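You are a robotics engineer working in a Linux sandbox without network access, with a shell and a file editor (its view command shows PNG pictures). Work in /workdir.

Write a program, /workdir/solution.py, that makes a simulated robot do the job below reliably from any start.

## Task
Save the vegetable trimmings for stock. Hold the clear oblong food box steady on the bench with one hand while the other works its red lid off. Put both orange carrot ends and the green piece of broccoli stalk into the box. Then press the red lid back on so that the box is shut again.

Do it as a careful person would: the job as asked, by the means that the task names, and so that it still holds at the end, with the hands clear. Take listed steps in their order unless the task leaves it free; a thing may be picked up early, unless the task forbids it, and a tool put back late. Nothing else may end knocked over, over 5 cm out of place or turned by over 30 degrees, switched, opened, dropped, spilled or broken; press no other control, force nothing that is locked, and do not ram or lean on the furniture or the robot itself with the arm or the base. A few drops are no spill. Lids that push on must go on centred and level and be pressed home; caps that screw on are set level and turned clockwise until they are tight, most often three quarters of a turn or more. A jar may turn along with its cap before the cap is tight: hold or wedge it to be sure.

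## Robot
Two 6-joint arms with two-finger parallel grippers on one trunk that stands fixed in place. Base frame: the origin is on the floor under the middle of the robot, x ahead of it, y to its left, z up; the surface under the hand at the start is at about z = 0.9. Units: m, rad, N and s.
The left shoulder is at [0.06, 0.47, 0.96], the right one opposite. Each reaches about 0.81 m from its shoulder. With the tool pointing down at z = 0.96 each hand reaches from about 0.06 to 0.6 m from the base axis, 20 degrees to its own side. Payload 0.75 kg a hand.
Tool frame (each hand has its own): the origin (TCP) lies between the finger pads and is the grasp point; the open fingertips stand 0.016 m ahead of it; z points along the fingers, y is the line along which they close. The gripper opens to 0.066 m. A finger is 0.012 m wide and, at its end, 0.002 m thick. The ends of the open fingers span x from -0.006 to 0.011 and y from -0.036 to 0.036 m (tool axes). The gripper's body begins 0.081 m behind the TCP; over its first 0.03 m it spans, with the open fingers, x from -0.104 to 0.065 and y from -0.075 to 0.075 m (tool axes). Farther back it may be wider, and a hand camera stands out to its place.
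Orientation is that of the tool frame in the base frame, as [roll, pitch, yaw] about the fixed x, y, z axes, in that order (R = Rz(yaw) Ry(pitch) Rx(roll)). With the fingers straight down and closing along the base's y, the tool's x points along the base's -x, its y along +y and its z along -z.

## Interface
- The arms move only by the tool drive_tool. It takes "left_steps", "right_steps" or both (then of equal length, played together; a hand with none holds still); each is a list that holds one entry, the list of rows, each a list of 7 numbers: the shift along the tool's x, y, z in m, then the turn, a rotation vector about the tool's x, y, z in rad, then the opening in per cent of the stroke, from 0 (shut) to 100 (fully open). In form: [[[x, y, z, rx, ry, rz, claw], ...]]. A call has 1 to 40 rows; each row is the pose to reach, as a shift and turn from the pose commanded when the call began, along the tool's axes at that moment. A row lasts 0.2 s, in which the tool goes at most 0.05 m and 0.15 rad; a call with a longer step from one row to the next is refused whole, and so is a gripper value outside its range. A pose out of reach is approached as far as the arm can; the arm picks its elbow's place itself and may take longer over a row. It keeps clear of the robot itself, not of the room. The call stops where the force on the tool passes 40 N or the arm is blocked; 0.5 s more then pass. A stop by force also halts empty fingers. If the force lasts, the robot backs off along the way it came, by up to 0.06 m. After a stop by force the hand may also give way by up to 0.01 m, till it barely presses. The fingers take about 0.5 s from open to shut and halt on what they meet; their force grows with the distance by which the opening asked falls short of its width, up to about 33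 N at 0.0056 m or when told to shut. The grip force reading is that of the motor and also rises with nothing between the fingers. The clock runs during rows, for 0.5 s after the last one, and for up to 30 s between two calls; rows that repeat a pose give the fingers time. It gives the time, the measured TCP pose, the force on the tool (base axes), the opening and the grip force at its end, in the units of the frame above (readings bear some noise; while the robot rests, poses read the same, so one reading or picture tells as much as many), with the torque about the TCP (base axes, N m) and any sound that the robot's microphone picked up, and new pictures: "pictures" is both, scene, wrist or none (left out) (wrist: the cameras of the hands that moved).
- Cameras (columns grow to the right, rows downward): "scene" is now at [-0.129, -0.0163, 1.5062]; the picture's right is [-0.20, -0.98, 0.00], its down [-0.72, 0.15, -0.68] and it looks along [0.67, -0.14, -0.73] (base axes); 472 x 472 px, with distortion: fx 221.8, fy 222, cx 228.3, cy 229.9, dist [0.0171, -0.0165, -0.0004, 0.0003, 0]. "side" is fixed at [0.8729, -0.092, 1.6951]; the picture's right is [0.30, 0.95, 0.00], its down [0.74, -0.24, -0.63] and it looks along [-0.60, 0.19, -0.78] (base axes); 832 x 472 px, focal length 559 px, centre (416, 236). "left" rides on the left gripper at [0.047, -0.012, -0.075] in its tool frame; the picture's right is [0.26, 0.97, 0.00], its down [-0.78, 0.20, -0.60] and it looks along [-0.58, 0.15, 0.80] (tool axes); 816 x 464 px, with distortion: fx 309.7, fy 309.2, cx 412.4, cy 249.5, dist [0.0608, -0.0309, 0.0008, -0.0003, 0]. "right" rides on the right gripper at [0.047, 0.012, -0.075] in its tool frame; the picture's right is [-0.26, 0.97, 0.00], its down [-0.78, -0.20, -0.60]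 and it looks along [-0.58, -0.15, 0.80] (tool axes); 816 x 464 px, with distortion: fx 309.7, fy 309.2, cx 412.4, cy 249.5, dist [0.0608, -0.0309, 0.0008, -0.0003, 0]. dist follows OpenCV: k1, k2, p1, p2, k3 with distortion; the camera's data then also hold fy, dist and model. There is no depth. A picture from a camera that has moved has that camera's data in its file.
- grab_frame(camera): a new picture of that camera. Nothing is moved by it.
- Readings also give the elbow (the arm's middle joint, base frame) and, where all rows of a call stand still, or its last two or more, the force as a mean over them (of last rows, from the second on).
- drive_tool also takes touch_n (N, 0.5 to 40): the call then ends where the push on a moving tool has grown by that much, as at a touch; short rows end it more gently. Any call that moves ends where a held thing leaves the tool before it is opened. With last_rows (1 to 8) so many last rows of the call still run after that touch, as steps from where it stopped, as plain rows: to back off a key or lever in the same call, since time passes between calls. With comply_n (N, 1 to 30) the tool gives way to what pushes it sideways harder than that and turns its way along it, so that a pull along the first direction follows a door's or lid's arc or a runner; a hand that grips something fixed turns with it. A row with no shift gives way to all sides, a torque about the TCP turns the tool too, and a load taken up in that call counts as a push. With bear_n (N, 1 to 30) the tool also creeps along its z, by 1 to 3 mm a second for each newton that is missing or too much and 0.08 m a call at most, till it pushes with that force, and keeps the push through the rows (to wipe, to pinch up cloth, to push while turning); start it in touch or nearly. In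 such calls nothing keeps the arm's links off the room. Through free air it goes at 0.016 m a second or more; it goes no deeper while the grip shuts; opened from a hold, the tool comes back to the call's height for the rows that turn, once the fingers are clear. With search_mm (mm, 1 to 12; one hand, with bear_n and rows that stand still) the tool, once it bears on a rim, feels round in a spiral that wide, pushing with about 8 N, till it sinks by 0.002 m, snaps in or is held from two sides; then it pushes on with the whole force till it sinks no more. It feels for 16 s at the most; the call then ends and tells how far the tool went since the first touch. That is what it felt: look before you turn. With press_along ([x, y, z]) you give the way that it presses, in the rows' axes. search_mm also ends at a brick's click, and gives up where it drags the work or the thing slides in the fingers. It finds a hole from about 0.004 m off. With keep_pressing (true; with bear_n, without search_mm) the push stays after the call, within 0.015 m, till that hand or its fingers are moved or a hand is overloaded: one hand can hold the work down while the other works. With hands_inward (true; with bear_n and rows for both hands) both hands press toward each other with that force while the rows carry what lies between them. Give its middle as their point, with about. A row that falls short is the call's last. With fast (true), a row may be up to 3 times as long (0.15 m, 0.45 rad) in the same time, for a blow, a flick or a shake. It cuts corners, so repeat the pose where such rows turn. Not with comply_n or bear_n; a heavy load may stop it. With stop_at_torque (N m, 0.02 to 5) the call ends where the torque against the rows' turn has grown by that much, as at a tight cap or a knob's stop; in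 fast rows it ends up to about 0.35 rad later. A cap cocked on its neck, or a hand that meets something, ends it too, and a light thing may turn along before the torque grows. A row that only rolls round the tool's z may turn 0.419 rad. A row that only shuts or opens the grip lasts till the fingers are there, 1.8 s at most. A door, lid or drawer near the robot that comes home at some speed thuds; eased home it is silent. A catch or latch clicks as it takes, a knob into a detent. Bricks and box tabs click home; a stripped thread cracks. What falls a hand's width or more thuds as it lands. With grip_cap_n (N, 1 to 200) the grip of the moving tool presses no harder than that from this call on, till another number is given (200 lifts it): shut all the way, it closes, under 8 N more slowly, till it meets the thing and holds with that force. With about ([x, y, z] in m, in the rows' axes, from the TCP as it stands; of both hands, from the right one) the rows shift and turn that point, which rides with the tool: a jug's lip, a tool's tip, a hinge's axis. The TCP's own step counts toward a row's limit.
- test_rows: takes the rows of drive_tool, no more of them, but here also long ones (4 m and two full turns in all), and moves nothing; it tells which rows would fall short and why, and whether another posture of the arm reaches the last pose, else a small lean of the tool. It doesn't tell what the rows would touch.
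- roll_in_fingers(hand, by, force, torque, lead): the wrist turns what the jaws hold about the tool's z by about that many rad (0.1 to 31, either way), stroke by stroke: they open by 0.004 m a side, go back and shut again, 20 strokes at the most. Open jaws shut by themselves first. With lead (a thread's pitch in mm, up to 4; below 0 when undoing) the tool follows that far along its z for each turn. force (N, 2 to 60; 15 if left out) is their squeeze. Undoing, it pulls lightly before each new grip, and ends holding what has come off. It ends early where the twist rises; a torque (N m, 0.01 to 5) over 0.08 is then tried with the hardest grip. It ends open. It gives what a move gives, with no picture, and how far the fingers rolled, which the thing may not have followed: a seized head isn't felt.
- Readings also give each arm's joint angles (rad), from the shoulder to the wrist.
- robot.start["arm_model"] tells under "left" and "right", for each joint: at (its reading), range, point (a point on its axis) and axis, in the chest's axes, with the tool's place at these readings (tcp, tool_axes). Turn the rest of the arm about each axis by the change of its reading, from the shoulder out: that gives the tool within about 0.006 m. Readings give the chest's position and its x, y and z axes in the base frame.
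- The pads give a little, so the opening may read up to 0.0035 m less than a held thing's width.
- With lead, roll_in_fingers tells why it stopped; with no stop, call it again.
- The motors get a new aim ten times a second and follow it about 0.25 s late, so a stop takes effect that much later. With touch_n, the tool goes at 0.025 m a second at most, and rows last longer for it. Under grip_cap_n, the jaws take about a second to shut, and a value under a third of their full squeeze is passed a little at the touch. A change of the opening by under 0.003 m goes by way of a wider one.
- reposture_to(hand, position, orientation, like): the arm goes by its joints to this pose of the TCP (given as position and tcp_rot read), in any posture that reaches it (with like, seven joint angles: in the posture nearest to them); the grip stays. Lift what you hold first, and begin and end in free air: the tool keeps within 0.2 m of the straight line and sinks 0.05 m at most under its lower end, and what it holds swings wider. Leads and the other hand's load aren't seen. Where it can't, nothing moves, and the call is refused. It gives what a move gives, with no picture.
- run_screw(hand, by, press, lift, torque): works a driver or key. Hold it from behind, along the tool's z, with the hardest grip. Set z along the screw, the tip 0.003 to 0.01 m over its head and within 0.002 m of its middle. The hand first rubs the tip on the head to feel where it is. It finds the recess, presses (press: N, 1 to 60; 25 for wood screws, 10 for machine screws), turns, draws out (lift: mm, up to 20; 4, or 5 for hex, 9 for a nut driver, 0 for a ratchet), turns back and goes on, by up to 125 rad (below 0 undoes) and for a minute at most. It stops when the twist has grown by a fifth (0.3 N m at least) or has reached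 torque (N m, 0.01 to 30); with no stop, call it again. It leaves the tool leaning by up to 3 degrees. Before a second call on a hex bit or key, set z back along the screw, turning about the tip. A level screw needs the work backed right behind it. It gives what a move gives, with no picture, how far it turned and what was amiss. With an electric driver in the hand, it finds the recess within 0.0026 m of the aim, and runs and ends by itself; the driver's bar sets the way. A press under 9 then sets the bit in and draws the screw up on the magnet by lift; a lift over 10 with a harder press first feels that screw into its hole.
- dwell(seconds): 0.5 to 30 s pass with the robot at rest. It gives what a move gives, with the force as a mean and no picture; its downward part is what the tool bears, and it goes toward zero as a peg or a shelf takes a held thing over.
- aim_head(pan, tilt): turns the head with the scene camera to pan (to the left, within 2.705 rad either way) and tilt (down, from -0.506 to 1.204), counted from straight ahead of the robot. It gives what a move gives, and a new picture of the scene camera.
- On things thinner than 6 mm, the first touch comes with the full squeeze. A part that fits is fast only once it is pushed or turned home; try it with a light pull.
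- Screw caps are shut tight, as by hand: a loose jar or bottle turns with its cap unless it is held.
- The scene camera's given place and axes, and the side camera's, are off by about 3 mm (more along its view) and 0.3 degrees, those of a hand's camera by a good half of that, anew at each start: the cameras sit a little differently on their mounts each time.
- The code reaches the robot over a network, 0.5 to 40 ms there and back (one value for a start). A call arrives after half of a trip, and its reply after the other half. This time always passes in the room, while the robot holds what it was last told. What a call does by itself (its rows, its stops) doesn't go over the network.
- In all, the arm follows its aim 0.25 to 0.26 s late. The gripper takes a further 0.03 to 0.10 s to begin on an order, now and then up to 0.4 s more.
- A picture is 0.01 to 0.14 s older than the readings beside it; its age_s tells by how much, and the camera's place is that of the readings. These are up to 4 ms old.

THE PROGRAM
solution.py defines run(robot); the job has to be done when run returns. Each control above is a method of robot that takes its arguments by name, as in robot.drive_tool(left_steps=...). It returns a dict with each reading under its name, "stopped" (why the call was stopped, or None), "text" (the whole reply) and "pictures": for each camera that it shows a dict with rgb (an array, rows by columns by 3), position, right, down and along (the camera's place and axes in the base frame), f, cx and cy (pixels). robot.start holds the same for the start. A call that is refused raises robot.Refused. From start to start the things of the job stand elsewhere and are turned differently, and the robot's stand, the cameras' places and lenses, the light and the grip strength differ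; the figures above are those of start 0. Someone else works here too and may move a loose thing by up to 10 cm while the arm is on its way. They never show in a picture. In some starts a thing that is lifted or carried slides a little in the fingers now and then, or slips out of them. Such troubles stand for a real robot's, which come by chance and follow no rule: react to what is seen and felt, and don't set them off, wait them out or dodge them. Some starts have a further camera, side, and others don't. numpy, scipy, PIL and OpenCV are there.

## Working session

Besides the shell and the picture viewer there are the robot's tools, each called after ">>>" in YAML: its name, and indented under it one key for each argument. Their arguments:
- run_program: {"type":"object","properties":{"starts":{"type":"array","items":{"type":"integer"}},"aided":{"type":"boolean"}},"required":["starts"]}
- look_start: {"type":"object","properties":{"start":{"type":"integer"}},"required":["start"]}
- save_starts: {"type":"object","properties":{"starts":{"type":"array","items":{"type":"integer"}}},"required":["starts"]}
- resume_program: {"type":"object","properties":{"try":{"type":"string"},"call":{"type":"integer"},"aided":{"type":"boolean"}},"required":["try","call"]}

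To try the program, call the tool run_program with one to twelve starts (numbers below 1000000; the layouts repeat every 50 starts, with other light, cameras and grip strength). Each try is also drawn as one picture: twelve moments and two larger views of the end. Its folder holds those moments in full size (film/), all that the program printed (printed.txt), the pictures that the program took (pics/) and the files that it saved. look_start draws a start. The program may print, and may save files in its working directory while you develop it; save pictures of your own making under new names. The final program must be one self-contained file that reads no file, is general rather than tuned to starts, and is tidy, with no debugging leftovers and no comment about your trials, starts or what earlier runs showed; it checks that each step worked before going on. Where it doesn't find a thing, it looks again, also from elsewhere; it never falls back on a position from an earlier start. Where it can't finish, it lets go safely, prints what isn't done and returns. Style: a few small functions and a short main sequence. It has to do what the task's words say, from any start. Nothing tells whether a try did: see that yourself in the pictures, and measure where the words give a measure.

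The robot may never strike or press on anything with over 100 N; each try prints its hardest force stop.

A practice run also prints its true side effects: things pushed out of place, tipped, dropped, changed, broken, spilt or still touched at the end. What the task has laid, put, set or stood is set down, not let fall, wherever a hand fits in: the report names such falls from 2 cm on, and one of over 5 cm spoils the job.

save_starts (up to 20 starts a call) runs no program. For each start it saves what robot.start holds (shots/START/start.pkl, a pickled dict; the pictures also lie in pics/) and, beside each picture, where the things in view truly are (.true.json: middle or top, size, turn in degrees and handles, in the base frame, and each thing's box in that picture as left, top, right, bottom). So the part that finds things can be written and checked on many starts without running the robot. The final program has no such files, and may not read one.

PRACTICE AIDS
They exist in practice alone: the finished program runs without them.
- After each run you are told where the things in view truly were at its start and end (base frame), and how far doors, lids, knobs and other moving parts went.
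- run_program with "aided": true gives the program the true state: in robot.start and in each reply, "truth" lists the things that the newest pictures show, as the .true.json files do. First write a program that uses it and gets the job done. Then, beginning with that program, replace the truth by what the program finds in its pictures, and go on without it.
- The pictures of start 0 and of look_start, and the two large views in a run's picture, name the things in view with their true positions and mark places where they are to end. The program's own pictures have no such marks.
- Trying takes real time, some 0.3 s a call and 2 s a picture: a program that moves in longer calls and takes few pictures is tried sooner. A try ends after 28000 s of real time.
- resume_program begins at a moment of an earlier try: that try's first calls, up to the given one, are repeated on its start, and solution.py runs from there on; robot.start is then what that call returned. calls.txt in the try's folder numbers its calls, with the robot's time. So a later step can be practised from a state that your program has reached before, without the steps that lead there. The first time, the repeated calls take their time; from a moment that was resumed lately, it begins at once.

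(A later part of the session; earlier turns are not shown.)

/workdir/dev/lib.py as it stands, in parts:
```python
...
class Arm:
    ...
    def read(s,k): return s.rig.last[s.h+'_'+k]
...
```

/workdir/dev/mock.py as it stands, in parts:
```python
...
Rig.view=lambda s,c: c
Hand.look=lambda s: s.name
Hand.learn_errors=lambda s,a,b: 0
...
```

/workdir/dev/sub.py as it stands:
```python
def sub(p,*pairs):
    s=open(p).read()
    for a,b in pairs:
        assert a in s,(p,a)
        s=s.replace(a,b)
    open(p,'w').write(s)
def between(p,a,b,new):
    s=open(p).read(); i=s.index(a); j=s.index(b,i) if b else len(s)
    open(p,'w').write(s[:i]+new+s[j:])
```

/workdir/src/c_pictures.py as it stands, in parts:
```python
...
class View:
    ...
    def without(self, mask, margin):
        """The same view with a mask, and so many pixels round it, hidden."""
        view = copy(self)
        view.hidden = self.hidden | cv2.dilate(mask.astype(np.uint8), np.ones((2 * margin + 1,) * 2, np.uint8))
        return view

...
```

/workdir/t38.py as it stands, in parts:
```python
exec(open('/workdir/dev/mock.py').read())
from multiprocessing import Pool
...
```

```bash
cd /workdir; python3 - <<'EOF'
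exec(open('dev/sub.py').read())
sub('dev/mock.py',("Hand.look=lambda s: s.name","class _V(str):\n    rgb=np.zeros((1,1,3)); hue=0\n    def without(s,*a): return s\nHand.look=lambda s: _V(s.name)"))
EOF
OMP_NUM_THREADS=1 timeout 560 python3 dev/mock.py 6 20 4 15 | cut -c1-200
```

```text
6 OK picks=rb18 rc0 rc36 rb18 in c-36 c36 b0 rows=937   4s
20 OK picks=rc18 rc0 rc18 lb0 rb30 in c-36 c36 b0 rows=1084   10s
4 OK picks=rc24 rc36 lb12 rb30 in c-36 c36 b0 rows=998   6s
15 OK picks=rc12 lc24 rc24 lb0 rb24 in c-36 c36 b0 rows=1074   5s
```

>>> run_program:
  starts: [256,270,306,320,301,307,309,310,311,313,317,318]
  aided: true

```text
start 256: the program ran to its end; ended at 359 s after 249 calls; force stops 0; side effects: none; picture: runs/056_start256/film.png
truly, at the start (base frame, m): food box middle [0.36, -0.187, 0.93], turned -90.0 degrees; carrot end middle [0.481, -0.169, 0.908], turned -54.0 degrees; broccoli stalk middle [0.397, -0.065, 0.909], turned 52.0 degrees; carrot end middle [0.483, 0.038, 0.908], turned -114.0 degrees; lid middle [0.36, -0.187, 0.959], turned -90.0 degrees; worn scouring pad middle [0.6, 0.45, 0.905]; sponge middle [0.585, 0.253, 0.916]
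truly, at the end (base frame, m): food box middle [0.367, -0.201, 0.93], turned -91.0 degrees; carrot end middle [0.366, -0.164, 0.912], turned -84.0 degrees; broccoli stalk middle [0.365, -0.199, 0.913], turned -180.0 degrees; carrot end middle [0.354, -0.236, 0.912], turned -163.0 degrees; lid middle [0.367, -0.201, 0.959], turned -91.0 degrees; coffee mug middle [0.58, -0.477, 0.947], turned 110.0 degrees; worn scouring pad middle [0.6, 0.45, 0.905]; sponge middle [0.585, 0.253, 0.916]
truly, parts that move: dial turns from 0 (shut) to 355 (open) degrees: 0 at the start, 0 to 0 on the way, 0 at the end; top drawer slides from 0 (shut) to 420 (open) mm: 0 at the start, 0 to 0 on the way, 0 at the end; left cupboard door turns from 0 (shut) to 95 (open) degrees: 0 at the start, 0 to 0 on the way, 0 at the end; middle drawer slides from 0 (shut) to 420 (open) mm: 0 at the start, 0 to 0 on the way, 0 at the end
fill_box: the broccoli stalk is not where it was
The trimmings are in the box and the box is shut.

start 270: the program ran to its end; ended at 588 s after 398 calls; force stops 0; side effects: none; picture: runs/056_start270/film.png
truly, at the start (base frame, m): food box middle [0.31, -0.117, 0.93], turned -90.0 degrees; carrot end middle [0.447, -0.168, 0.908], turned 124.0 degrees; broccoli stalk middle [0.383, 0.161, 0.909], turned -160.0 degrees; carrot end middle [0.391, 0.017, 0.908], turned 112.0 degrees; lid middle [0.31, -0.117, 0.959], turned -90.0 degrees; coffee mug middle [0.53, -0.407, 0.947], turned 110.0 degrees; dirty plate middle [0.625, 0.103, 0.912], turned -90.0 degrees; sponge middle [0.535, 0.323, 0.916]
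truly, at the end (base frame, m): food box middle [0.32, -0.123, 0.93], turned -91.0 degrees; carrot end middle [0.316, -0.085, 0.912], turned 94.0 degrees; broccoli stalk middle [0.309, -0.126, 0.913], turned 88.0 degrees; carrot end middle [0.306, -0.168, 0.912], turned 64.0 degrees; coffee mug middle [0.53, -0.407, 0.947], turned 110.0 degrees; worn scouring pad middle [0.55, 0.5, 0.905]; sponge middle [0.535, 0.323, 0.916]; lid middle [0.32, -0.123, 0.959], turned -91.0 degrees; saucepan lid middle [0.682, -0.428, 1.015], turned 115.0 degrees; saucepan middle [0.647, -0.353, 0.949], turned 115.0 degrees
truly, parts that move: dial turns from 0 (shut) to 355 (open) degrees: 0 at the start, 0 to 0 on the way, 0 at the end; top drawer slides from 0 (shut) to 420 (open) mm: 0 at the start, 0 to 0 on the way, 0 at the end; left cupboard door turns from 0 (shut) to 95 (open) degrees: 0 at the start, 0 to 0 on the way, 0 at the end; middle drawer slides from 0 (shut) to 420 (open) mm: 0 at the start, 0 to 0 on the way, 0 at the end
shut_box: the lid has not gone over the rim
shut_box: the lid has not gone over the rim
The trimmings are in the box and the box is shut.

start 306: the program ran to its end; ended at 325 s after 232 calls; force stops 0; side effects: none; picture: runs/056_start306/film.png
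truly, at the start (base frame, m): food box middle [0.36, -0.187, 0.93], turned -90.0 degrees; carrot end middle [0.481, -0.169, 0.908], turned -54.0 degrees; broccoli stalk middle [0.397, -0.065, 0.909], turned 52.0 degrees; carrot end middle [0.483, 0.038, 0.908], turned -114.0 degrees; lid middle [0.36, -0.187, 0.959], turned -90.0 degrees; worn scouring pad middle [0.6, 0.45, 0.905]; coffee mug middle [0.58, -0.477, 0.947], turned 110.0 degrees; sponge middle [0.585, 0.253, 0.916]
truly, at the end (base frame, m): food box middle [0.371, -0.201, 0.93], turned -91.0 degrees; carrot end middle [0.366, -0.164, 0.912], turned -84.0 degrees; broccoli stalk middle [0.364, -0.201, 0.913], turned -2.0 degrees; carrot end middle [0.357, -0.237, 0.912], turned -166.0 degrees; lid middle [0.371, -0.201, 0.959], turned -91.0 degrees; coffee mug middle [0.58, -0.477, 0.947], turned 110.0 degrees; worn scouring pad middle [0.6, 0.45, 0.905]; sponge middle [0.585, 0.253, 0.916]
truly, parts that move: dial turns from 0 (shut) to 355 (open) degrees: 0 at the start, 0 to 0 on the way, 0 at the end; top drawer slides from 0 (shut) to 420 (open) mm: 0 at the start, 0 to 0 on the way, 0 at the end; left cupboard door turns from 0 (shut) to 95 (open) degrees: 0 at the start, 0 to 0 on the way, 0 at the end; middle drawer slides from 0 (shut) to 420 (open) mm: 0 at the start, 0 to 0 on the way, 0 at the end
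The trimmings are in the box and the box is shut.

start 320: the program ran to its end; ended at 379 s after 257 calls; force stops 0; side effects: none; picture: runs/056_start320/film.png
truly, at the start (base frame, m): food box middle [0.31, -0.117, 0.93], turned -90.0 degrees; carrot end middle [0.447, -0.168, 0.908], turned 124.0 degrees; broccoli stalk middle [0.383, 0.161, 0.909], turned -160.0 degrees; carrot end middle [0.391, 0.017, 0.908], turned 112.0 degrees; lid middle [0.31, -0.117, 0.959], turned -90.0 degrees; worn scouring pad middle [0.55, 0.5, 0.905]; sponge middle [0.535, 0.323, 0.916]; coffee mug middle [0.53, -0.407, 0.947], turned 110.0 degrees
truly, at the end (base frame, m): food box middle [0.317, -0.125, 0.93], turned -89.0 degrees; carrot end middle [0.314, -0.087, 0.912], turned 94.0 degrees; broccoli stalk middle [0.306, -0.128, 0.913], turned 93.0 degrees; carrot end middle [0.309, -0.168, 0.912], turned 63.0 degrees; coffee mug middle [0.53, -0.407, 0.947], turned 110.0 degrees; worn scouring pad middle [0.55, 0.5, 0.905]; lid middle [0.317, -0.125, 0.959], turned -89.0 degrees; sponge middle [0.535, 0.323, 0.916]; saucepan lid middle [0.682, -0.428, 1.015], turned 115.0 degrees; saucepan middle [0.647, -0.353, 0.949], turned 115.0 degrees
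truly, parts that move: dial turns from 0 (shut) to 355 (open) degrees: 0 at the start, 0 to 0 on the way, 0 at the end; top drawer slides from 0 (shut) to 420 (open) mm: 0 at the start, 0 to 0 on the way, 0 at the end; left cupboard door turns from 0 (shut) to 95 (open) degrees: 0 at the start, 0 to 0 on the way, 0 at the end; middle drawer slides from 0 (shut) to 420 (open) mm: 0 at the start, 0 to 0 on the way, 0 at the end
The trimmings are in the box and the box is shut.

start 301: the program ran to its end; ended at 292 s after 204 calls; force stops 0; side effects: none; picture: runs/056_start301/film.png
truly, at the start (base frame, m): food box middle [0.31, -0.2, 0.93], turned -90.0 degrees; carrot end middle [0.437, -0.19, 0.908], turned 178.0 degrees; broccoli stalk middle [0.283, -0.029, 0.909], turned 50.0 degrees; carrot end middle [0.371, 0.084, 0.908], turned 56.0 degrees; lid middle [0.31, -0.2, 0.959], turned -90.0 degrees; worn scouring pad middle [0.55, 0.45, 0.905]; coffee mug middle [0.53, -0.49, 0.947], turned 110.0 degrees; sponge middle [0.535, 0.24, 0.916]
truly, at the end (base frame, m): food box middle [0.318, -0.21, 0.93], turned -89.0 degrees; carrot end middle [0.313, -0.175, 0.912], turned 135.0 degrees; broccoli stalk middle [0.311, -0.212, 0.913], turned 1.0 degrees; carrot end middle [0.307, -0.25, 0.912], turned -10.0 degrees; lid middle [0.318, -0.21, 0.959], turned -89.0 degrees; coffee mug middle [0.53, -0.49, 0.947], turned 110.0 degrees; worn scouring pad middle [0.55, 0.45, 0.905]; sponge middle [0.535, 0.24, 0.916]; saucepan lid middle [0.682, -0.51, 1.015], turned 115.0 degrees; saucepan middle [0.647, -0.435, 0.949], turned 115.0 degrees
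truly, parts that move: dial turns from 0 (shut) to 355 (open) degrees: 0 at the start, 0 to 0 on the way, 0 at the end; top drawer slides from 0 (shut) to 420 (open) mm: 0 at the start, 0 to 0 on the way, 0 at the end; left cupboard door turns from 0 (shut) to 95 (open) degrees: 0 at the start, 0 to 0 on the way, 0 at the end
The trimmings are in the box and the box is shut.

start 307: the program ran to its end; ended at 373 s after 258 calls; force stops 0; side effects: none; picture: runs/056_start307/film.png
truly, at the start (base frame, m): food box middle [0.36, -0.174, 0.93], turned -90.0 degrees; carrot end middle [0.39, -0.024, 0.908], turned -112.0 degrees; broccoli stalk middle [0.476, 0.1, 0.909], turned -82.0 degrees; carrot end middle [0.486, 0.025, 0.908], turned 159.0 degrees; lid middle [0.36, -0.174, 0.959], turned -90.0 degrees; sponge middle [0.585, 0.266, 0.916]
truly, at the end (base frame, m): food box middle [0.371, -0.186, 0.93], turned -91.0 degrees; carrot end middle [0.367, -0.149, 0.912], turned -171.0 degrees; broccoli stalk middle [0.361, -0.185, 0.913], turned 180.0 degrees; carrot end middle [0.356, -0.222, 0.912], turned 109.0 degrees; lid middle [0.371, -0.186, 0.959], turned -91.0 degrees; coffee mug middle [0.58, -0.464, 0.947], turned 110.0 degrees; worn scouring pad middle [0.6, 0.45, 0.905]; sponge middle [0.585, 0.266, 0.916]
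truly, parts that move: dial turns from 0 (shut) to 355 (open) degrees: 0 at the start, 0 to 0 on the way, 0 at the end; top drawer slides from 0 (shut) to 420 (open) mm: 0 at the start, 0 to 0 on the way, 0 at the end; left cupboard door turns from 0 (shut) to 95 (open) degrees: 0 at the start, 0 to 0 on the way, 0 at the end; middle drawer slides from 0 (shut) to 420 (open) mm: 0 at the start, 0 to 0 on the way, 0 at the end
shut_box: the lid has slipped out
let_go: a move was stopped in row 1 (right hand): the held thing left the tool; the commanded pose is now the measured one
The trimmings are in the box and the box is shut.

start 309: the program ran to its end; ended at 378 s after 250 calls; force stops 0; side effects: none; picture: runs/056_start309/film.png
truly, at the start (base frame, m): food box middle [0.31, -0.191, 0.93], turned -90.0 degrees; carrot end middle [0.379, -0.023, 0.908], turned -155.0 degrees; broccoli stalk middle [0.382, 0.077, 0.909], turned 66.0 degrees; carrot end middle [0.324, -0.006, 0.908], turned -117.0 degrees; lid middle [0.31, -0.191, 0.959], turned -90.0 degrees; worn scouring pad middle [0.55, 0.45, 0.905]; sponge middle [0.535, 0.249, 0.916]; coffee mug middle [0.53, -0.481, 0.947], turned 110.0 degrees
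truly, at the end (base frame, m): food box middle [0.318, -0.199, 0.93], turned -88.0 degrees; carrot end middle [0.323, -0.235, 0.912], turned -15.0 degrees; broccoli stalk middle [0.313, -0.2, 0.913], turned 1.0 degrees; carrot end middle [0.313, -0.162, 0.912], turned 38.0 degrees; coffee mug middle [0.53, -0.481, 0.947], turned 110.0 degrees; lid middle [0.318, -0.199, 0.959], turned -88.0 degrees; worn scouring pad middle [0.55, 0.45, 0.905]; sponge middle [0.535, 0.249, 0.916]; saucepan lid middle [0.682, -0.502, 1.015], turned 115.0 degrees; saucepan middle [0.647, -0.427, 0.949], turned 115.0 degrees
truly, parts that move: dial turns from 0 (shut) to 355 (open) degrees: 0 at the start, 0 to 0 on the way, 0 at the end; top drawer slides from 0 (shut) to 420 (open) mm: 0 at the start, 0 to 0 on the way, 0 at the end; middle drawer slides from 0 (shut) to 420 (open) mm: 0 at the start, 0 to 0 on the way, 0 at the end; left cupboard door turns from 0 (shut) to 95 (open) degrees: 0 at the start, 0 to 0 on the way, 0 at the end
open_box: the carrot end is not where it was
The trimmings are in the box and the box is shut.

start 310: the program ran to its end; ended at 299 s after 206 calls; force stops 0; side effects: none; picture: runs/056_start310/film.png
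truly, at the start (base frame, m): food box middle [0.324, -0.15, 0.93], turned -90.0 degrees; carrot end middle [0.457, -0.029, 0.908], turned 36.0 degrees; broccoli stalk middle [0.354, -0.021, 0.909], turned 176.0 degrees; carrot end middle [0.359, 0.069, 0.908], turned 176.0 degrees; lid middle [0.324, -0.15, 0.959], turned -90.0 degrees; coffee mug middle [0.544, -0.44, 0.947], turned 110.0 degrees; sponge middle [0.549, 0.29, 0.916]; dirty plate middle [0.639, 0.07, 0.912], turned -90.0 degrees
truly, at the end (base frame, m): food box middle [0.333, -0.152, 0.93], turned -88.0 degrees; carrot end middle [0.326, -0.115, 0.912], turned -21.0 degrees; broccoli stalk middle [0.33, -0.161, 0.913], turned 93.0 degrees; carrot end middle [0.329, -0.204, 0.912], turned 116.0 degrees; coffee mug middle [0.544, -0.44, 0.947], turned 110.0 degrees; worn scouring pad middle [0.55, 0.45, 0.905]; lid middle [0.333, -0.152, 0.959], turned -89.0 degrees; sponge middle [0.549, 0.29, 0.916]; saucepan lid middle [0.696, -0.46, 1.015], turned 115.0 degrees
truly, parts that move: dial turns from 0 (shut) to 355 (open) degrees: 0 at the start, 0 to 0 on the way, 0 at the end; top drawer slides from 0 (shut) to 420 (open) mm: 0 at the start, 0 to 0 on the way, 0 at the end; left cupboard door turns from 0 (shut) to 95 (open) degrees: 0 at the start, 0 to 0 on the way, 0 at the end; middle drawer slides from 0 (shut) to 420 (open) mm: 0 at the start, 0 to 0 on the way, 0 at the end
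The trimmings are in the box and the box is shut.

start 311: the program ran to its end; ended at 297 s after 205 calls; force stops 0; side effects: none; picture: runs/056_start311/film.png
truly, at the start (base frame, m): food box middle [0.36, -0.215, 0.93], turned -90.0 degrees; carrot end middle [0.463, -0.25, 0.908], turned -173.0 degrees; broccoli stalk middle [0.458, -0.077, 0.909], turned -46.0 degrees; carrot end middle [0.428, 0.044, 0.908], turned 41.0 degrees; lid middle [0.36, -0.215, 0.959], turned -90.0 degrees; worn scouring pad middle [0.6, 0.45, 0.905]; coffee mug middle [0.58, -0.505, 0.947], turned 110.0 degrees
truly, at the end (base frame, m): food box middle [0.368, -0.223, 0.93], turned -90.0 degrees; carrot end middle [0.366, -0.185, 0.912], turned 170.0 degrees; broccoli stalk middle [0.363, -0.224, 0.913], turned -91.0 degrees; carrot end middle [0.371, -0.264, 0.912], turned 176.0 degrees; lid middle [0.368, -0.223, 0.959], turned -90.0 degrees; coffee mug middle [0.58, -0.505, 0.947], turned 110.0 degrees; worn scouring pad middle [0.6, 0.45, 0.905]
truly, parts that move: dial turns from 0 (shut) to 355 (open) degrees: 0 at the start, 0 to 0 on the way, 0 at the end; top drawer slides from 0 (shut) to 420 (open) mm: 0 at the start, 0 to 0 on the way, 0 at the end; left cupboard door turns from 0 (shut) to 95 (open) degrees: 0 at the start, 0 to 0 on the way, 0 at the end; middle drawer slides from 0 (shut) to 420 (open) mm: 0 at the start, 0 to 0 on the way, 0 at the end
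The trimmings are in the box and the box is shut.

start 313: the program ran to its end; ended at 359 s after 246 calls; force stops 0; side effects: none; picture: runs/056_start313/film.png
truly, at the start (base frame, m): food box middle [0.31, -0.256, 0.93], turned -90.0 degrees; carrot end middle [0.435, -0.289, 0.908], turned -86.0 degrees; broccoli stalk middle [0.28, -0.046, 0.909], turned -113.0 degrees; carrot end middle [0.35, 0.008, 0.908], turned -163.0 degrees; lid middle [0.31, -0.256, 0.959], turned -90.0 degrees; coffee mug middle [0.53, -0.546, 0.947], turned 110.0 degrees; worn scouring pad middle [0.55, 0.4, 0.905]; saucepan lid middle [0.682, -0.566, 1.015], turned 115.0 degrees; saucepan middle [0.647, -0.491, 0.949], turned 115.0 degrees; plastic tumbler middle [0.715, -0.376, 0.946], turned -90.0 degrees; dial middle [0.72, -0.256, 0.948], turned to 0.0 degrees (shut 0.0, open 355.0); sponge middle [0.535, 0.184, 0.916]; kitchen timer middle [0.72, -0.256, 0.917], turned -90.0 degrees
truly, at the end (base frame, m): food box middle [0.316, -0.261, 0.93], turned -90.0 degrees; carrot end middle [0.312, -0.222, 0.912], turned -118.0 degrees; broccoli stalk middle [0.311, -0.26, 0.913], turned 179.0 degrees; carrot end middle [0.317, -0.298, 0.912], turned -59.0 degrees; lid middle [0.316, -0.261, 0.959], turned -90.0 degrees; coffee mug middle [0.53, -0.546, 0.947], turned 110.0 degrees; worn scouring pad middle [0.55, 0.4, 0.905]; saucepan lid middle [0.682, -0.566, 1.015], turned 115.0 degrees; saucepan middle [0.647, -0.491, 0.949], turned 115.0 degrees
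truly, parts that move: dial turns from 0 (shut) to 355 (open) degrees: 0 at the start, 0 to 0 on the way, 0 at the end; top drawer slides from 0 (shut) to 420 (open) mm: 0 at the start, 0 to 0 on the way, 0 at the end; middle drawer slides from 0 (shut) to 420 (open) mm: 0 at the start, 0 to 0 on the way, 0 at the end; left cupboard door turns from 0 (shut) to 95 (open) degrees: 0 at the start, 0 to 0 on the way, 0 at the end
The trimmings are in the box and the box is shut.

start 317: the program ran to its end; ended at 394 s after 265 calls; force stops 0; side effects: none; picture: runs/056_start317/film.png
truly, at the start (base frame, m): food box middle [0.31, -0.195, 0.93], turned -90.0 degrees; carrot end middle [0.424, -0.216, 0.908], turned -136.0 degrees; broccoli stalk middle [0.399, -0.094, 0.909], turned 72.0 degrees; carrot end middle [0.426, 0.047, 0.908], turned 49.0 degrees; lid middle [0.31, -0.195, 0.959], turned -90.0 degrees; worn scouring pad middle [0.55, 0.45, 0.905]; coffee mug middle [0.53, -0.485, 0.947], turned 110.0 degrees; sponge middle [0.535, 0.245, 0.916]
truly, at the end (base frame, m): food box middle [0.317, -0.203, 0.93], turned -90.0 degrees; carrot end middle [0.312, -0.168, 0.912], turned -151.0 degrees; broccoli stalk middle [0.306, -0.203, 0.913], turned 0.0 degrees; carrot end middle [0.303, -0.241, 0.912], turned -23.0 degrees; coffee mug middle [0.53, -0.485, 0.947], turned 110.0 degrees; lid middle [0.317, -0.203, 0.959], turned -90.0 degrees; worn scouring pad middle [0.55, 0.45, 0.905]; sponge middle [0.535, 0.245, 0.916]; saucepan lid middle [0.682, -0.505, 1.015], turned 115.0 degrees; saucepan middle [0.647, -0.43, 0.949], turned 115.0 degrees
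truly, parts that move: dial turns from 0 (shut) to 355 (open) degrees: 0 at the start, 0 to 0 on the way, 0 at the end; top drawer slides from 0 (shut) to 420 (open) mm: 0 at the start, 0 to 0 on the way, 0 at the end; left cupboard door turns from 0 (shut) to 95 (open) degrees: 0 at the start, 0 to 0 on the way, 0 at the end; middle drawer slides from 0 (shut) to 420 (open) mm: 0 at the start, 0 to 0 on the way, 0 at the end
fill_box: a move was stopped in row 8 (right hand): the held thing left the tool; the commanded pose is now the measured one
The trimmings are in the box and the box is shut.

start 318: the program ran to its end; ended at 375 s after 260 calls; force stops 0; side effects: none; picture: runs/056_start318/film.png
truly, at the start (base frame, m): food box middle [0.31, -0.182, 0.93], turned -90.0 degrees; carrot end middle [0.439, -0.155, 0.908], turned 133.0 degrees; broccoli stalk middle [0.309, -0.019, 0.909], turned 1.0 degrees; carrot end middle [0.399, -0.06, 0.908], turned 103.0 degrees; lid middle [0.31, -0.182, 0.959], turned -90.0 degrees; worn scouring pad middle [0.55, 0.45, 0.905]; sponge middle [0.535, 0.258, 0.916]; coffee mug middle [0.53, -0.472, 0.947], turned 110.0 degrees
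truly, at the end (base frame, m): food box middle [0.319, -0.196, 0.93], turned -89.0 degrees; carrot end middle [0.315, -0.159, 0.912], turned 88.0 degrees; broccoli stalk middle [0.312, -0.194, 0.913], turned 1.0 degrees; carrot end middle [0.316, -0.231, 0.912], turned 44.0 degrees; coffee mug middle [0.53, -0.472, 0.947], turned 110.0 degrees; lid middle [0.319, -0.196, 0.959], turned -89.0 degrees; worn scouring pad middle [0.55, 0.45, 0.905]; sponge middle [0.535, 0.258, 0.916]; saucepan lid middle [0.682, -0.493, 1.015], turned 115.0 degrees; saucepan middle [0.647, -0.418, 0.949], turned 115.0 degrees
truly, parts that move: dial turns from 0 (shut) to 355 (open) degrees: 0 at the start, 0 to 0 on the way, 0 at the end; top drawer slides from 0 (shut) to 420 (open) mm: 0 at the start, 0 to 0 on the way, 0 at the end; middle drawer slides from 0 (shut) to 420 (open) mm: 0 at the start, 0 to 0 on the way, 0 at the end; left cupboard door turns from 0 (shut) to 95 (open) degrees: 0 at the start, 0 to 0 on the way, 0 at the end
open_box: a move was stopped in row 6 (right hand): the held thing left the tool; the commanded pose is now the measured one
shut_box: a move was stopped in row 6 (right hand): the held thing left the tool; the commanded pose is now the measured one
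The trimmings are in the box and the box is shut.
```

```bash
cd /workdir; awk '/> shut_box/{f=1} f' runs/056_start270/log.txt | cut -c1-230 | head -190
```

```text
> shut_box 
  > take_loose_lid_off 
    = spot_lid [ 317.  -336.4  934.3] y-89.3 t2.8 
    [212] look right
    = fit_lid [ 319.9 -341.5  926.3] y-92.1 t1.6 
  > lay_lid_on 
    [214] look right
    = fit_box [ 311.6 -121.3  897.8] y-89.3 t0.3 
    = trimmings_in car [320.1 -87.9 899.9] y0.0 t0.0, car [ 307.2 -168.9  899.9] y-0.0 t0.0 
    > pinch_lid right, [-39.  -44.5  -6. ] y-173.1 t28.9, 0.03
      [219] look right
      = fit_lid [ 320.9 -341.1  923.9] y-92.3 t1.9 
      [220] go right [ 269. -317.  955.] off [-2.5 -1.  -0.5] [0.2 0.5 0.1] q [2.49 0.53 0.91 1.65] w 0.03
      [221] look right
      = fit_lid [ 320.8 -339.4  926.5] y-92.6 t1.0 
      [222] go right [ 274. -306.  936.] off [0.6 2.6 0.9] [ 0.1 -0.4  0.3] q [2.52 0.46 0.75 1.75] w 0.03
      [223] look right
      = fit_lid [ 321.5 -339.5  927.1] y-92.4 t1.0 
      [224] go right [ 279. -299.  920.] off [ 0.8 -0.2  2. ] [ 0.1 -0.3 -0.2] q [2.54 0.48 0.67 1.73] w 0.03
      [225] jaws right 0 {'force': 5, 'rows': 8} -> 0.0116 6.0
      [226] jaws right 0 {} -> 0.0108 33.1
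       [228] TRUE foo [ 310 -122  930] y-89 t0 | car [307 -85 912] y94 t0 | bro [ 300 -126  913] y89 t0 | car [ 297 -167  912] y65 t0 | lid [ 319 -338 1009] y-93 t17
    [228] look right
    = fit_lid [ 318.  -339.5 1017.4] y-92.9 t16.2 
    = grip_on_lid [-39.4 -43.3  -1.5] y180.0 t23.8 
       [230] TRUE foo [ 310 -122  930] y-89 t0 | car [307 -85 912] y94 t0 | bro [ 300 -126  913] y89 t0 | car [ 297 -167  912] y65 t0 | lid [ 303 -114 1002] y-88 t8
    = trimmings_in  
       [231] TRUE foo [ 310 -122  930] y-89 t0 | car [307 -85 912] y94 t0 | bro [ 300 -126  913] y89 t0 | car [ 297 -167  912] y65 t0 | lid [ 304 -113 1002] y-88 t8
    [231] look right
    = fit_lid [ 307.3 -114.7 1012.3] y-88.6 t7.6 
    = grip_on_lid [-39.6 -43.3  -1.8] y-179.8 t23.7 
    [232] go right [261. -73. 995.] off [ 0.   1.  -0.2] [-0.1  0.2 -0. ] q [1.63 0.25 1.16 2.52] w 0.0108
    [233] go right [261. -73. 983.] off [-0.2  1.6 -4.5] [-0.4  0.1  0.1] q [1.67 0.25 1.12 2.52] w 0.0108
    [234] go right [261. -86. 983.] off [ 1.9  1.5 -7.5] [-0.4  0.2 -0.2] q [1.72 0.26 1.1  2.49] w 0.0108
    [235] go right [261. -90. 978.] off [ 1.7  1.8 -4.1] [-0.2 -0.1 -0.1] q [1.84 0.37 0.96 2.38] w 0.0109
    [236] go right [256. -89. 971.] off [ 0.1  1.2 -3.5] [-0.1  0.4 -0.1] q [ 2.01 -0.02  0.7   2.67] w 0.0109
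    [237] go right [273. -89. 971.] off [-0.4 -0.  -3.9] [-0.3  0.4 -0.2] q [1.98 0.01 0.7  2.61] w 0.0108
    [238] go right [278. -89. 970.] off [-0.7  1.8 -1.6] [ 0.2 -0.3  0.5] q [1.86 0.32 0.89 2.36] w 0.0108
    [239] jaws right 0.0198 {} -> 0.0196 0.0
    [240] go right [ 276. -108. 1013.] off [ 1.4  0.6 -6.2] [-0.8  0.5 -0.4] q [1.8  0.31 1.04 2.38] w 0.0198
  > press_lid 
       [242] TRUE foo [ 335 -134  930] y-92 t0 | car [333 -96 912] y91 t0 | bro [ 324 -136  913] y86 t0 | car [ 319 -177  912] y62 t0 | lid [ 320 -132  967] y-93 t12
    [242] look right
    = fit_lid [ 322.4 -134.7  977.5] y-93.3 t10.2 
    = is_home  
    !! TROUBLE the lid has not gone over the rim
> let_go 
  [244] jaws right 0.009 {} -> 0.0081 0.0
  [247] jaws left 0.075 {} -> 0.066 0.1
> shut_box 
  > take_loose_lid_off 
    = spot_lid [ 321.3 -133.   976.3] y-94.9 t14.5 
    [250] look right
    = fit_lid [ 321.7 -131.6  975.6] y-93.6 t9.0 
    = parking_place [ 329.3 -361.3  927. ] y-89.3 t0.0 
    > pinch_lid right, [-39.  -44.5  -6. ] y-173.1 t28.9, 0.05
      [254] look right
      = fit_lid [ 323.  -132.   976.9] y-93.5 t9.7 
      [255] go right [ 267. -106.  996.] off [ 3.4 -0.4  1.5] [ 0.3 -0.1 -0.5] q [ 2.03 -0.25  0.73  2.87] w 0.03
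      [256] look right
      = fit_lid [ 323.8 -133.1  976.9] y-93.6 t11.0 
      [257] go right [276. -99. 976.] off [-0.6  1.2  0.2] [0.2 0.2 0.3] q [ 2.04 -0.29  0.67  2.9 ] w 0.03
      [258] look right
      = fit_lid [ 323.3 -133.1  977.7] y-93.9 t12.1 
      [259] go right [284. -92. 961.] off [-0.3  0.1  1. ] [ 0.1 -0.4  0.5] q [ 2.05 -0.36  0.62  2.95] w 0.03
      [260] jaws right 0 {'force': 5, 'rows': 8} -> 0.0117 7.4
      [261] jaws right 0 {} -> 0.0111 33.1
    > park_lid right, [ 329.3 -361.3  927. ] y-89.3 t0.0, [-39.  -44.5  -6. ] y-173.1 t28.9
      [262] go right [283. -92. 965.] off [ 0.7 -1.3 -2.9] [-0.3 -0.1 -0.2] q [ 2.04 -0.36  0.64  2.95] w 0.0111
      [263] go right [284. -93. 976.] off [ 0.2 -0.6 -1.4] [-0.  -0.2 -0.1] q [ 2.02 -0.34  0.68  2.93] w 0.0111
      [264] go right [284. -94. 995.] off [-1.3 -0.4 -2.1] [-0.4  0.1 -0.1] q [ 1.97 -0.32  0.75  2.9 ] w 0.0111
         [265] TRUE foo [ 342 -133  930] y-93 t0 | car [341 -95 912] y90 t0 | bro [ 332 -135  913] y85 t0 | car [ 326 -176  912] y61 t0 | lid [ 318 -132 1003] y-93 t25
      [265] look right
      = fit_lid [ 321.6 -133.2 1008.3] y-93.4 t14.9 
      = grip_on_lid [-36.7 -43.7  -3.8] y-174.6 t25.8 
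         [269] TRUE foo [ 342 -133  930] y-93 t0 | car [341 -95 912] y90 t0 | bro [ 332 -135  913] y85 t0 | car [ 326 -176  912] y61 t0 | lid [ 329 -361  942] y-89 t11
      [269] look right
      = fit_lid [ 330.2 -362.6  944. ] y-89.2 t1.0 
      = grip_on_lid [-36.7 -43.8  -3.1] y-175.0 t24.9 
      [270] go right [ 285. -325.  923.] off [-0.7  0.  -0.1] [0.1 0.1 0.4] q [2.49 0.51 0.83 1.54] w 0.0108
      [271] jaws right 0.0198 {} -> 0.0198 0.1
      [272] go right [ 275. -344.  968.] off [-0.8 -0.8 -0.6] [-0.  -0.   0.1] q [2.41 0.48 1.05 1.54] w 0.0198
  > lay_lid_on 
       [275] TRUE foo [ 342 -133  930] y-93 t0 | car [341 -95 912] y90 t0 | bro [ 332 -135  913] y85 t0 | car [ 326 -176  912] y61 t0 | lid [ 330 -358  918] y-87 t0
    [275] look right
    = fit_box [ 343.4 -132.   900.5] y-92.9 t0.3 
    [277] look right
    = fit_box [ 344.6 -134.7  900.4] y-93.7 t0.2 
    = trimmings_in car [353.2 -96.8 899.9] y-0.0 t0.0 
    > pinch_lid right, [-39.  -44.5  -6. ] y-173.1 t28.9, 0.03
      [282] look right
      = fit_lid [ 331.  -359.1  924.4] y-87.0 t1.0 
      [283] go right [ 277. -340.  954.] off [ 0.9  0.4 -1.4] [ 0.1 -0.   0. ] q [2.47 0.57 0.97 1.39] w 0.03
      [284] look right
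      = fit_lid [ 331.5 -359.1  926.1] y-86.9 t0.5 
      [285] go right [ 281. -330.  936.] off [-0.6  1.4  1.8] [ 0.  -0.1  0.4] q [2.5  0.59 0.88 1.39] w 0.03
      [286] look right
      = fit_lid [ 331.3 -358.8  926.8] y-86.6 t0.2 
      [287] go right [ 285. -322.  921.] off [ 1.3 -0.4  1.1] [ 0.2 -0.6 -0.4] q [2.53 0.62 0.79 1.37] w 0.03
      [288] jaws right 0 {'force': 5, 'rows': 8} -> 0.0144 3.3
      [289] jaws right 0 {} -> 0.0107 32.9
       [291] TRUE foo [ 342 -133  930] y-93 t0 | car [341 -95 912] y90 t0 | bro [ 332 -135  913] y85 t0 | car [ 326 -176  912] y61 t0 | lid [ 328 -359 1007] y-88 t18
    [291] look right
    = fit_lid [ 326.8 -361.7 1015.8] y-87.8 t16.3 
    = grip_on_lid [-38.4 -43.6  -2.2] y179.5 t24.3 
       [293] TRUE foo [ 342 -133  930] y-93 t0 | car [341 -95 912] y90 t0 | bro [ 332 -135  913] y85 t0 | car [ 326 -176  912] y61 t0 | lid [ 335 -123 1002] y-94 t9
    = trimmings_in  
       [294] TRUE foo [ 342 -133  930] y-93 t0 | car [341 -95 912] y90 t0 | bro [ 332 -135  913] y85 t0 | car [ 326 -176  912] y61 t0 | lid [ 335 -122 1002] y-94 t9
    [294] look right
    = fit_lid [ 338.7 -124.2 1011.7] y-93.8 t7.7 
    = grip_on_lid [-38.1 -43.6  -1.3] y179.5 t24.5 
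    [295] go right [297. -84. 996.] off [1.2 1.8 0.2] [-0.1  0.1 -0.3] q [1.59 0.28 1.18 2.51] w 0.0107
    [296] go right [297. -84. 984.] off [-0.1  0.3 -0.2] [-0.2  0.2 -0.1] q [1.63 0.29 1.14 2.49] w 0.0107
    [297] go right [296. -97. 984.] off [-1.1  3.  -4.9] [-0.7  0.5  0.2] q [1.67 0.29 1.14 2.47] w 0.0107
    [298] go right [ 296. -101.  979.] off [ 0.3  2.1 -3.9] [-0.9  0.2  0.4] q [1.8  0.4  0.99 2.35] w 0.0107
    [299] go right [ 291. -100.  971.] off [-0.5  2.1 -6.8] [-0.9  1.   0.3] q [1.97 0.05 0.72 2.59] w 0.0107
    [300] go right [ 308. -101.  971.] off [ 0.3  1.7 -6.4] [-0.8  0.6  0. ] q [1.94 0.07 0.72 2.54] w 0.0107
    [301] go right [ 313. -101.  971.] off [-1.   2.1 -3.7] [-0.5  0.4  0.5] q [1.81 0.37 0.92 2.33] w 0.0107
    [302] jaws right 0.0197 {} -> 0.0198 0.1
    [303] go right [ 311. -120. 1013.] off [ 1.1  1.3 -6.3] [-1.   0.8  0.1] q [1.75 0.36 1.08 2.33] w 0.0198
  > press_lid 
       [305] TRUE foo [ 367 -140  930] y-95 t0 | car [ 366 -101  912] y89 t0 | bro [ 355 -141  913] y83 t0 | car [ 349 -182  912] y59 t0 | lid [ 353 -139  965] y-94 t11
    [305] look right
    = fit_lid [ 355.2 -141.5  975.1] y-94.0 t8.9 
    = is_home  
    !! TROUBLE the lid has not gone over the rim
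> let_go 
  [307] jaws right 0.009 {} -> 0.0081 0.0
  [310] jaws left 0.075 {} -> 0.066 0.0
> shut_box 
  > take_loose_lid_off 
    = spot_lid [ 352.1 -139.5  977.4] y-93.7 t10.8 
    [313] look right
    = fit_lid [ 355.4 -139.4  973.3] y-94.1 t8.2 
    = parking_place [ 331.2 -359.3  927. ] y-93.7 t0.0 
    > pinch_lid right, [-39.  -44.5  -6. ] y-173.1 t28.9, 0.05
      [317] look right
      = fit_lid [ 355.9 -139.6  974.5] y-94.1 t8.9 
      [318] go right [ 300. -114.  995.] off [-0.1 -0.6 -0. ] [ 0.   0.2 -0.2] q [ 2.02 -0.13  0.67  2.71] w 0.03
      [319] look right
      = fit_lid [ 356.2 -140.6  974.8] y-94.1 t9.8 
      [320] go right [ 309. -106.  976.] off [ 1.  -0.4 -1.9] [-0.   0.1 -0.5] q [ 2.03 -0.19  0.61  2.76] w 0.03
      [321] look right
      = fit_lid [ 356.1 -140.4  975.4] y-94.3 t10.9 
      [322] go right [317. -98. 961.] off [-0.2  1.   3. ] [ 0.2 -0.3  0.3] q [ 2.02 -0.24  0.57  2.79] w 0.03
      [323] jaws right 0 {'force': 5, 'rows': 8} -> 0.0123 5.1
      [324] jaws right 0 {} -> 0.0116 33.1
    > park_lid right, [ 331.2 -359.3  927. ] y-93.7 t0.0, [-39.  -44.5  -6. ] y-173.1 t28.9
      [325] go right [317. -96. 970.] off [0.3 1.4 0.5] [-0.1 -0.2  0.1] q [ 2.   -0.24  0.58  2.79] w 0.0116
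      [326] go right [317. -94. 984.] off [0.9 0.4 1.1] [-0.  -0.1 -0.2] q [ 1.97 -0.23  0.63  2.77] w 0.0116
      [327] go right [ 318.  -94. 1006.] off [ 0.6 -0.9  0.3] [-0.  -0.1 -0.3] q [ 1.92 -0.21  0.7   2.75] w 0.0116
         [328] TRUE foo [ 368 -138  930] y-95 t0 | car [367 -99 912] y89 t0 | bro [ 357 -139  913] y84 t0 | car [ 350 -181  912] y60 t0 | lid [ 355 -136 1008] y-95 t13
      [328] look right
      = fit_lid [ 356.9 -138.  1017.5] y-94.8 t14.1 
      = grip_on_lid [-40.1 -43.3  -1. ] y-173.9 t28.2 
         [331] TRUE foo [ 368 -138  930] y-95 t0 | car [367 -99 912] y89 t0 | bro [ 357 -139  913] y84 t0 | car [ 350 -181  912] y60 t0 | lid [ 329 -356  940] y-93 t1
      [331] look right
      = fit_lid [ 330.1 -357.3  947.7] y-93.1 t0.3 
      = grip_on_lid [-40.3 -43.3  -0.8] y-174.1 t28.0 
      [332] go right [ 291. -316.  925.] off [ 1.1 -0.6 -0.3] [0.1 0.  0. ] q [2.5  0.57 0.78 1.57] w 0.0114
      [333] jaws right 0.0204 {} -> 0.0205 0.0
      [334] go right [ 280. -338.  968.] off [ 1.7 -1.1 -0.1] [ 0.2  0.5 -0.5] q [2.43 0.53 1.   1.59] w 0.0205
  > lay_lid_on 
       [337] TRUE foo [ 368 -138  930] y-95 t0 | car [367 -99 912] y89 t0 | bro [ 357 -139  913] y84 t0 | car [ 350 -181  912] y60 t0 | lid [ 332 -360  918] y-93 t0
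    [337] look right
    = fit_box [ 370.  -139.3  899.6] y-93.6 t0.4 
    [339] look right
    = fit_box [ 371.7 -141.   900.5] y-94.9 t0.2 
    > slide_box , [ 313.5 -118.1  900. ] y-90.5 t0.0
      [342] go right [ 326. -167.  952.] off [-0.3  0.4 -3.5] [-0.   0.2  0.4] q [1.99 0.48 0.9  2.11] w 0.0296
      [343] jaws right 0 {'force': 10, 'rows': 7} -> 0.0074 22.3
      [344] go right [ 269. -147.  947.] off [3.4 0.8 0.3] [ 0.5 -0.7 -0.1] q [2.08 0.47 0.84 2.17] w 0.0073
      [345] jaws right 0.0163 {} -> 0.0163 0.0
      [346] go right [ 270. -167.  991.] off [-0.   1.2 -2.7] [-0.2  0.  -0.3] q [2.03 0.44 1.   2.2 ] w 0.0163
         [349] TRUE foo [ 311 -115  930] y-92 t0 | car [308 -77 912] y93 t0 | bro [ 300 -117  913] y87 t0 | car [ 296 -159  912] y63 t0 | lid [ 332 -360  918] y-93 t0
      [349] look right
      = fit_box [ 313.8 -116.4  900.2] y-91.0 t0.2 
    = slide_box  
    = trimmings_in car [318.2 -78.7 899.9] y0.0 t0.0, car [ 305.7 -162.   899.9] y0.0 t0.0 
    > pinch_lid right, [-39.  -44.5  -6. ] y-173.1 t28.9, 0.03
      [354] look right
      = fit_lid [ 333.7 -362.   924.1] y-93.3 t0.9 
      [355] go right [ 282. -337.  954.] off [-1.2 -1.1 -1.8] [0.  0.1 0.3] q [2.49 0.52 0.91 1.56] w 0.0295
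      [356] look right
      = fit_lid [ 333.9 -361.3  926.6] y-93.0 t0.8 
      [357] go right [ 287. -327.  937.] off [0.6 0.3 1.1] [-0.2 -0.2  0. ] q [2.5  0.53 0.82 1.57] w 0.0295
      [358] look right
      = fit_lid [ 333.9 -361.6  926.6] y-92.9 t0.3 
      [359] go right [ 291. -320.  921.] off [0.4 0.7 1.3] [ 0.1 -0.  -0.1] q [2.53 0.57 0.73 1.55] w 0.0295
      [360] jaws right 0 {'force': 5, 'rows': 8} -> 0.019 3.2
```

```bash
cd /workdir; cat t35.py
```

```text
import re,sys,glob,numpy as np
for run in sorted(sum((glob.glob(a) for a in sys.argv[1:]),[])):
    L=open(run+'/log.txt').read().split('\n')
    for i in [i for i,l in enumerate(L) if '> lay_lid_on' in l]:
        j=next((k for k in range(i+1,len(L)) if '> let_go' in L[k]),len(L)); S=L[i:j]
        g=[k for k,l in enumerate(S) if '= grip_on_lid' in l]
        if len(g)<2: print(run,'early'); continue
        e=next((k for k,l in enumerate(S) if '> slide_lid_home' in l or '> press_lid' in l),len(S)); p=next((k for k,l in enumerate(S) if '> press_lid' in l),len(S))
        offs=[np.array(re.search(r'off \[([^]]*)\]',l).group(1).split(),float) for l in S[g[1]:e] if 'go right' in l][:7]
        fit=[np.array(re.search(r'\[([^]]*)\]',l).group(1).split(),float) for l in S[:g[1]] if '= fit_lid' in l][-1]
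        T=[l for l in L[:i+g[1]] if 'TRUE' in l][-1]; tl=np.array(re.search(r'lid \[([^]]*)\]',T).group(1).split(),float); tb=np.array(re.search(r'foo \[([^]]*)\]',T).group(1).split(),float); ty=int(re.search(r'foo \[[^]]*\] y(-?\d+)',T).group(1))
        fb=[l for l in S if '= fit_box' in l][-1]; b=np.array(re.search(r'\[([^]]*)\]',fb).group(1).split(),float); by=float(re.search(r' y(-?[\d.]+)',fb).group(1))
        rel=(tl-tb)[:2]-(fit-b)[:2]
        after=[l for l in L[:i+p] if 'TRUE' in l][-1]
        snap=[k for k,l in enumerate(S) if 'snap' in l]
        print(run[5:].ljust(12),'true-seen xy',rel.round(1),'z %.1f'%(tl[2]+8.4-fit[2]),'boxz %.1f'%(b[2]-900),'yaw %.1f'%(by-ty),'zoff',np.array(offs)[:,2],'nudge' if sum('go right' in l for l in S[e:p])>1 else '', 'REL' if snap and snap[0]<e else '', re.sub(r'.*(lid \[.*)',r'\1',after), 'TROUBLE' if any('TROUBLE' in l for l in S) else '')
```

```bash
cd /workdir; python3 t35.py 'runs/04[4-9]_*' 'runs/05[0-3]_*' 'runs/05[56]_*' 2>&1 | cut -c1-220
```

```text
045_start201 true-seen xy [-2.8  0.5] z -0.9 boxz 0.1 yaw -0.4 zoff [-0.3  1.1  1.4  1.7  1.9 -0.3  0.2]   lid [ 300 -195 1004] y-89 t8 
045_start203 true-seen xy [-0.9  0.7] z -1.7 boxz 0.4 yaw -0.3 zoff [-1.6  2.3  1.4  2.7  2.   1.   1. ]   lid [ 300 -121 1004] y-90 t8 
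045_start207 true-seen xy [-0.7  3.1] z -1.7 boxz -1.3 yaw 0.5 zoff [ 3.2 -0.7 -0.6 -0.1  1.  -0.9  0.1]   lid [ 354 -166 1002] y-91 t6 
045_start208 true-seen xy [-1.5  0.8] z -1.5 boxz -1.2 yaw 1.1 zoff [ 0.9 -0.1  0.6  1.4  2.2  0.2  0.9]   lid [ 351 -145 1005] y-88 t7 
045_start209 true-seen xy [-1.5 -0.2] z -1.2 boxz -0.5 yaw -0.4 zoff [-0.3  0.9  0.6  1.3  2.6  0.8  0.3]   lid [ 301 -187 1004] y-89 t8 
045_start211 true-seen xy [-2.1  0.2] z -0.9 boxz -0.8 yaw 0.7 zoff [0.8 0.3 0.6 2.6 2.5 0.7 1.6]   lid [ 352 -215 1004] y-90 t8 
045_start213 true-seen xy [-1.8  0.7] z -0.3 boxz -0.6 yaw 0.8 zoff [ 1.9  1.1  1.5  2.1  1.6 -0.1  0.2]   lid [ 307 -249 1000] y-91 t8 
045_start221 true-seen xy [-1.6  1. ] z -0.7 boxz 0.1 yaw 0.7 zoff [-0.2  3.4  0.9  2.   1.9  2.1  2. ]   lid [ 298 -125 1007] y-88 t8 
045_start228 true-seen xy [-0.5 -0.2] z -0.7 boxz -0.6 yaw -0.2 zoff [ 1.1  0.5  0.8  1.3  1.1 -0.8 -0.8]   lid [ 302 -190 1003] y-89 t8 
045_start232 true-seen xy [-1.9  0.2] z -1.0 boxz -0.3 yaw 0.1 zoff [-0.5  0.8  0.5  1.2  1.9 -0.7 -0.1]   lid [ 297 -171 1007] y-89 t7 
045_start234 true-seen xy [-2.  0.] z -1.1 boxz -0.4 yaw 0.1 zoff [-1.8  0.8  2.5  3.8  2.8  0.9  1.6]   lid [ 353 -192 1006] y-91 t8 
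runs/049_start204 early
runs/049_start204 early
runs/049_start204 early
runs/049_start204 early
049_start214 true-seen xy [-3.1  1.4] z -2.0 boxz -1.0 yaw -0.2 zoff [-1.4 -2.1 -4.4 -3.  -5.8 -6.  -3.4]   lid [ 295  -62 1002] y-92 t9 TROUBLE
049_start214 true-seen xy [-2.7  0.9] z -2.2 boxz -0.5 yaw -0.3 zoff [ 0.9  1.3  1.   1.2  2.3 -0.7 -0.5]   lid [325 -71 999] y-96 t9 
049_start222 true-seen xy [0.3 0.2] z -1.4 boxz -1.1 yaw -0.8 zoff [ 0.7  0.  -0.9  0.9  0.5  0.7  1.3]   lid [ 303 -170 1008] y-92 t8 
049_start226 true-seen xy [-2.1  2.2] z -1.5 boxz 0.1 yaw 0.0 zoff [-0.5  0.2  0.   0.2  1.7 -0.4  0.2]   lid [ 301 -154 1007] y-90 t8 
050_start204 true-seen xy [-1.5  1.6] z -0.8 boxz -0.3 yaw -1.7 zoff [ 1.6 -1.2  1.4  2.2  2.8 -0.6 -0.2]   lid [ 354 -112 1004] y-92 t8 
050_start212 true-seen xy [-1.8  3.1] z -1.4 boxz -0.9 yaw 1.0 zoff [ 1.1 -0.   0.1  0.4  1.9 -0.3 -0.1]   lid [ 449 -131 1004] y-90 t8 
050_start214 true-seen xy [-2.8 -0.2] z -1.5 boxz -0.1 yaw -0.1 zoff [ 2.1 -1.1  0.1  1.   0.5 -1.6 -0.1]   lid [ 299  -69 1001] y-90 t10 
Traceback (most recent call last):
  File "/workdir/t35.py", line 3, in <module>
    L=open(run+'/log.txt').read().split('\n')
      ~~~~^^^^^^^^^^^^^^^^
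FileNotFoundError: [Errno 2] No such file or directory: 'runs/051_start204/log.txt'
```

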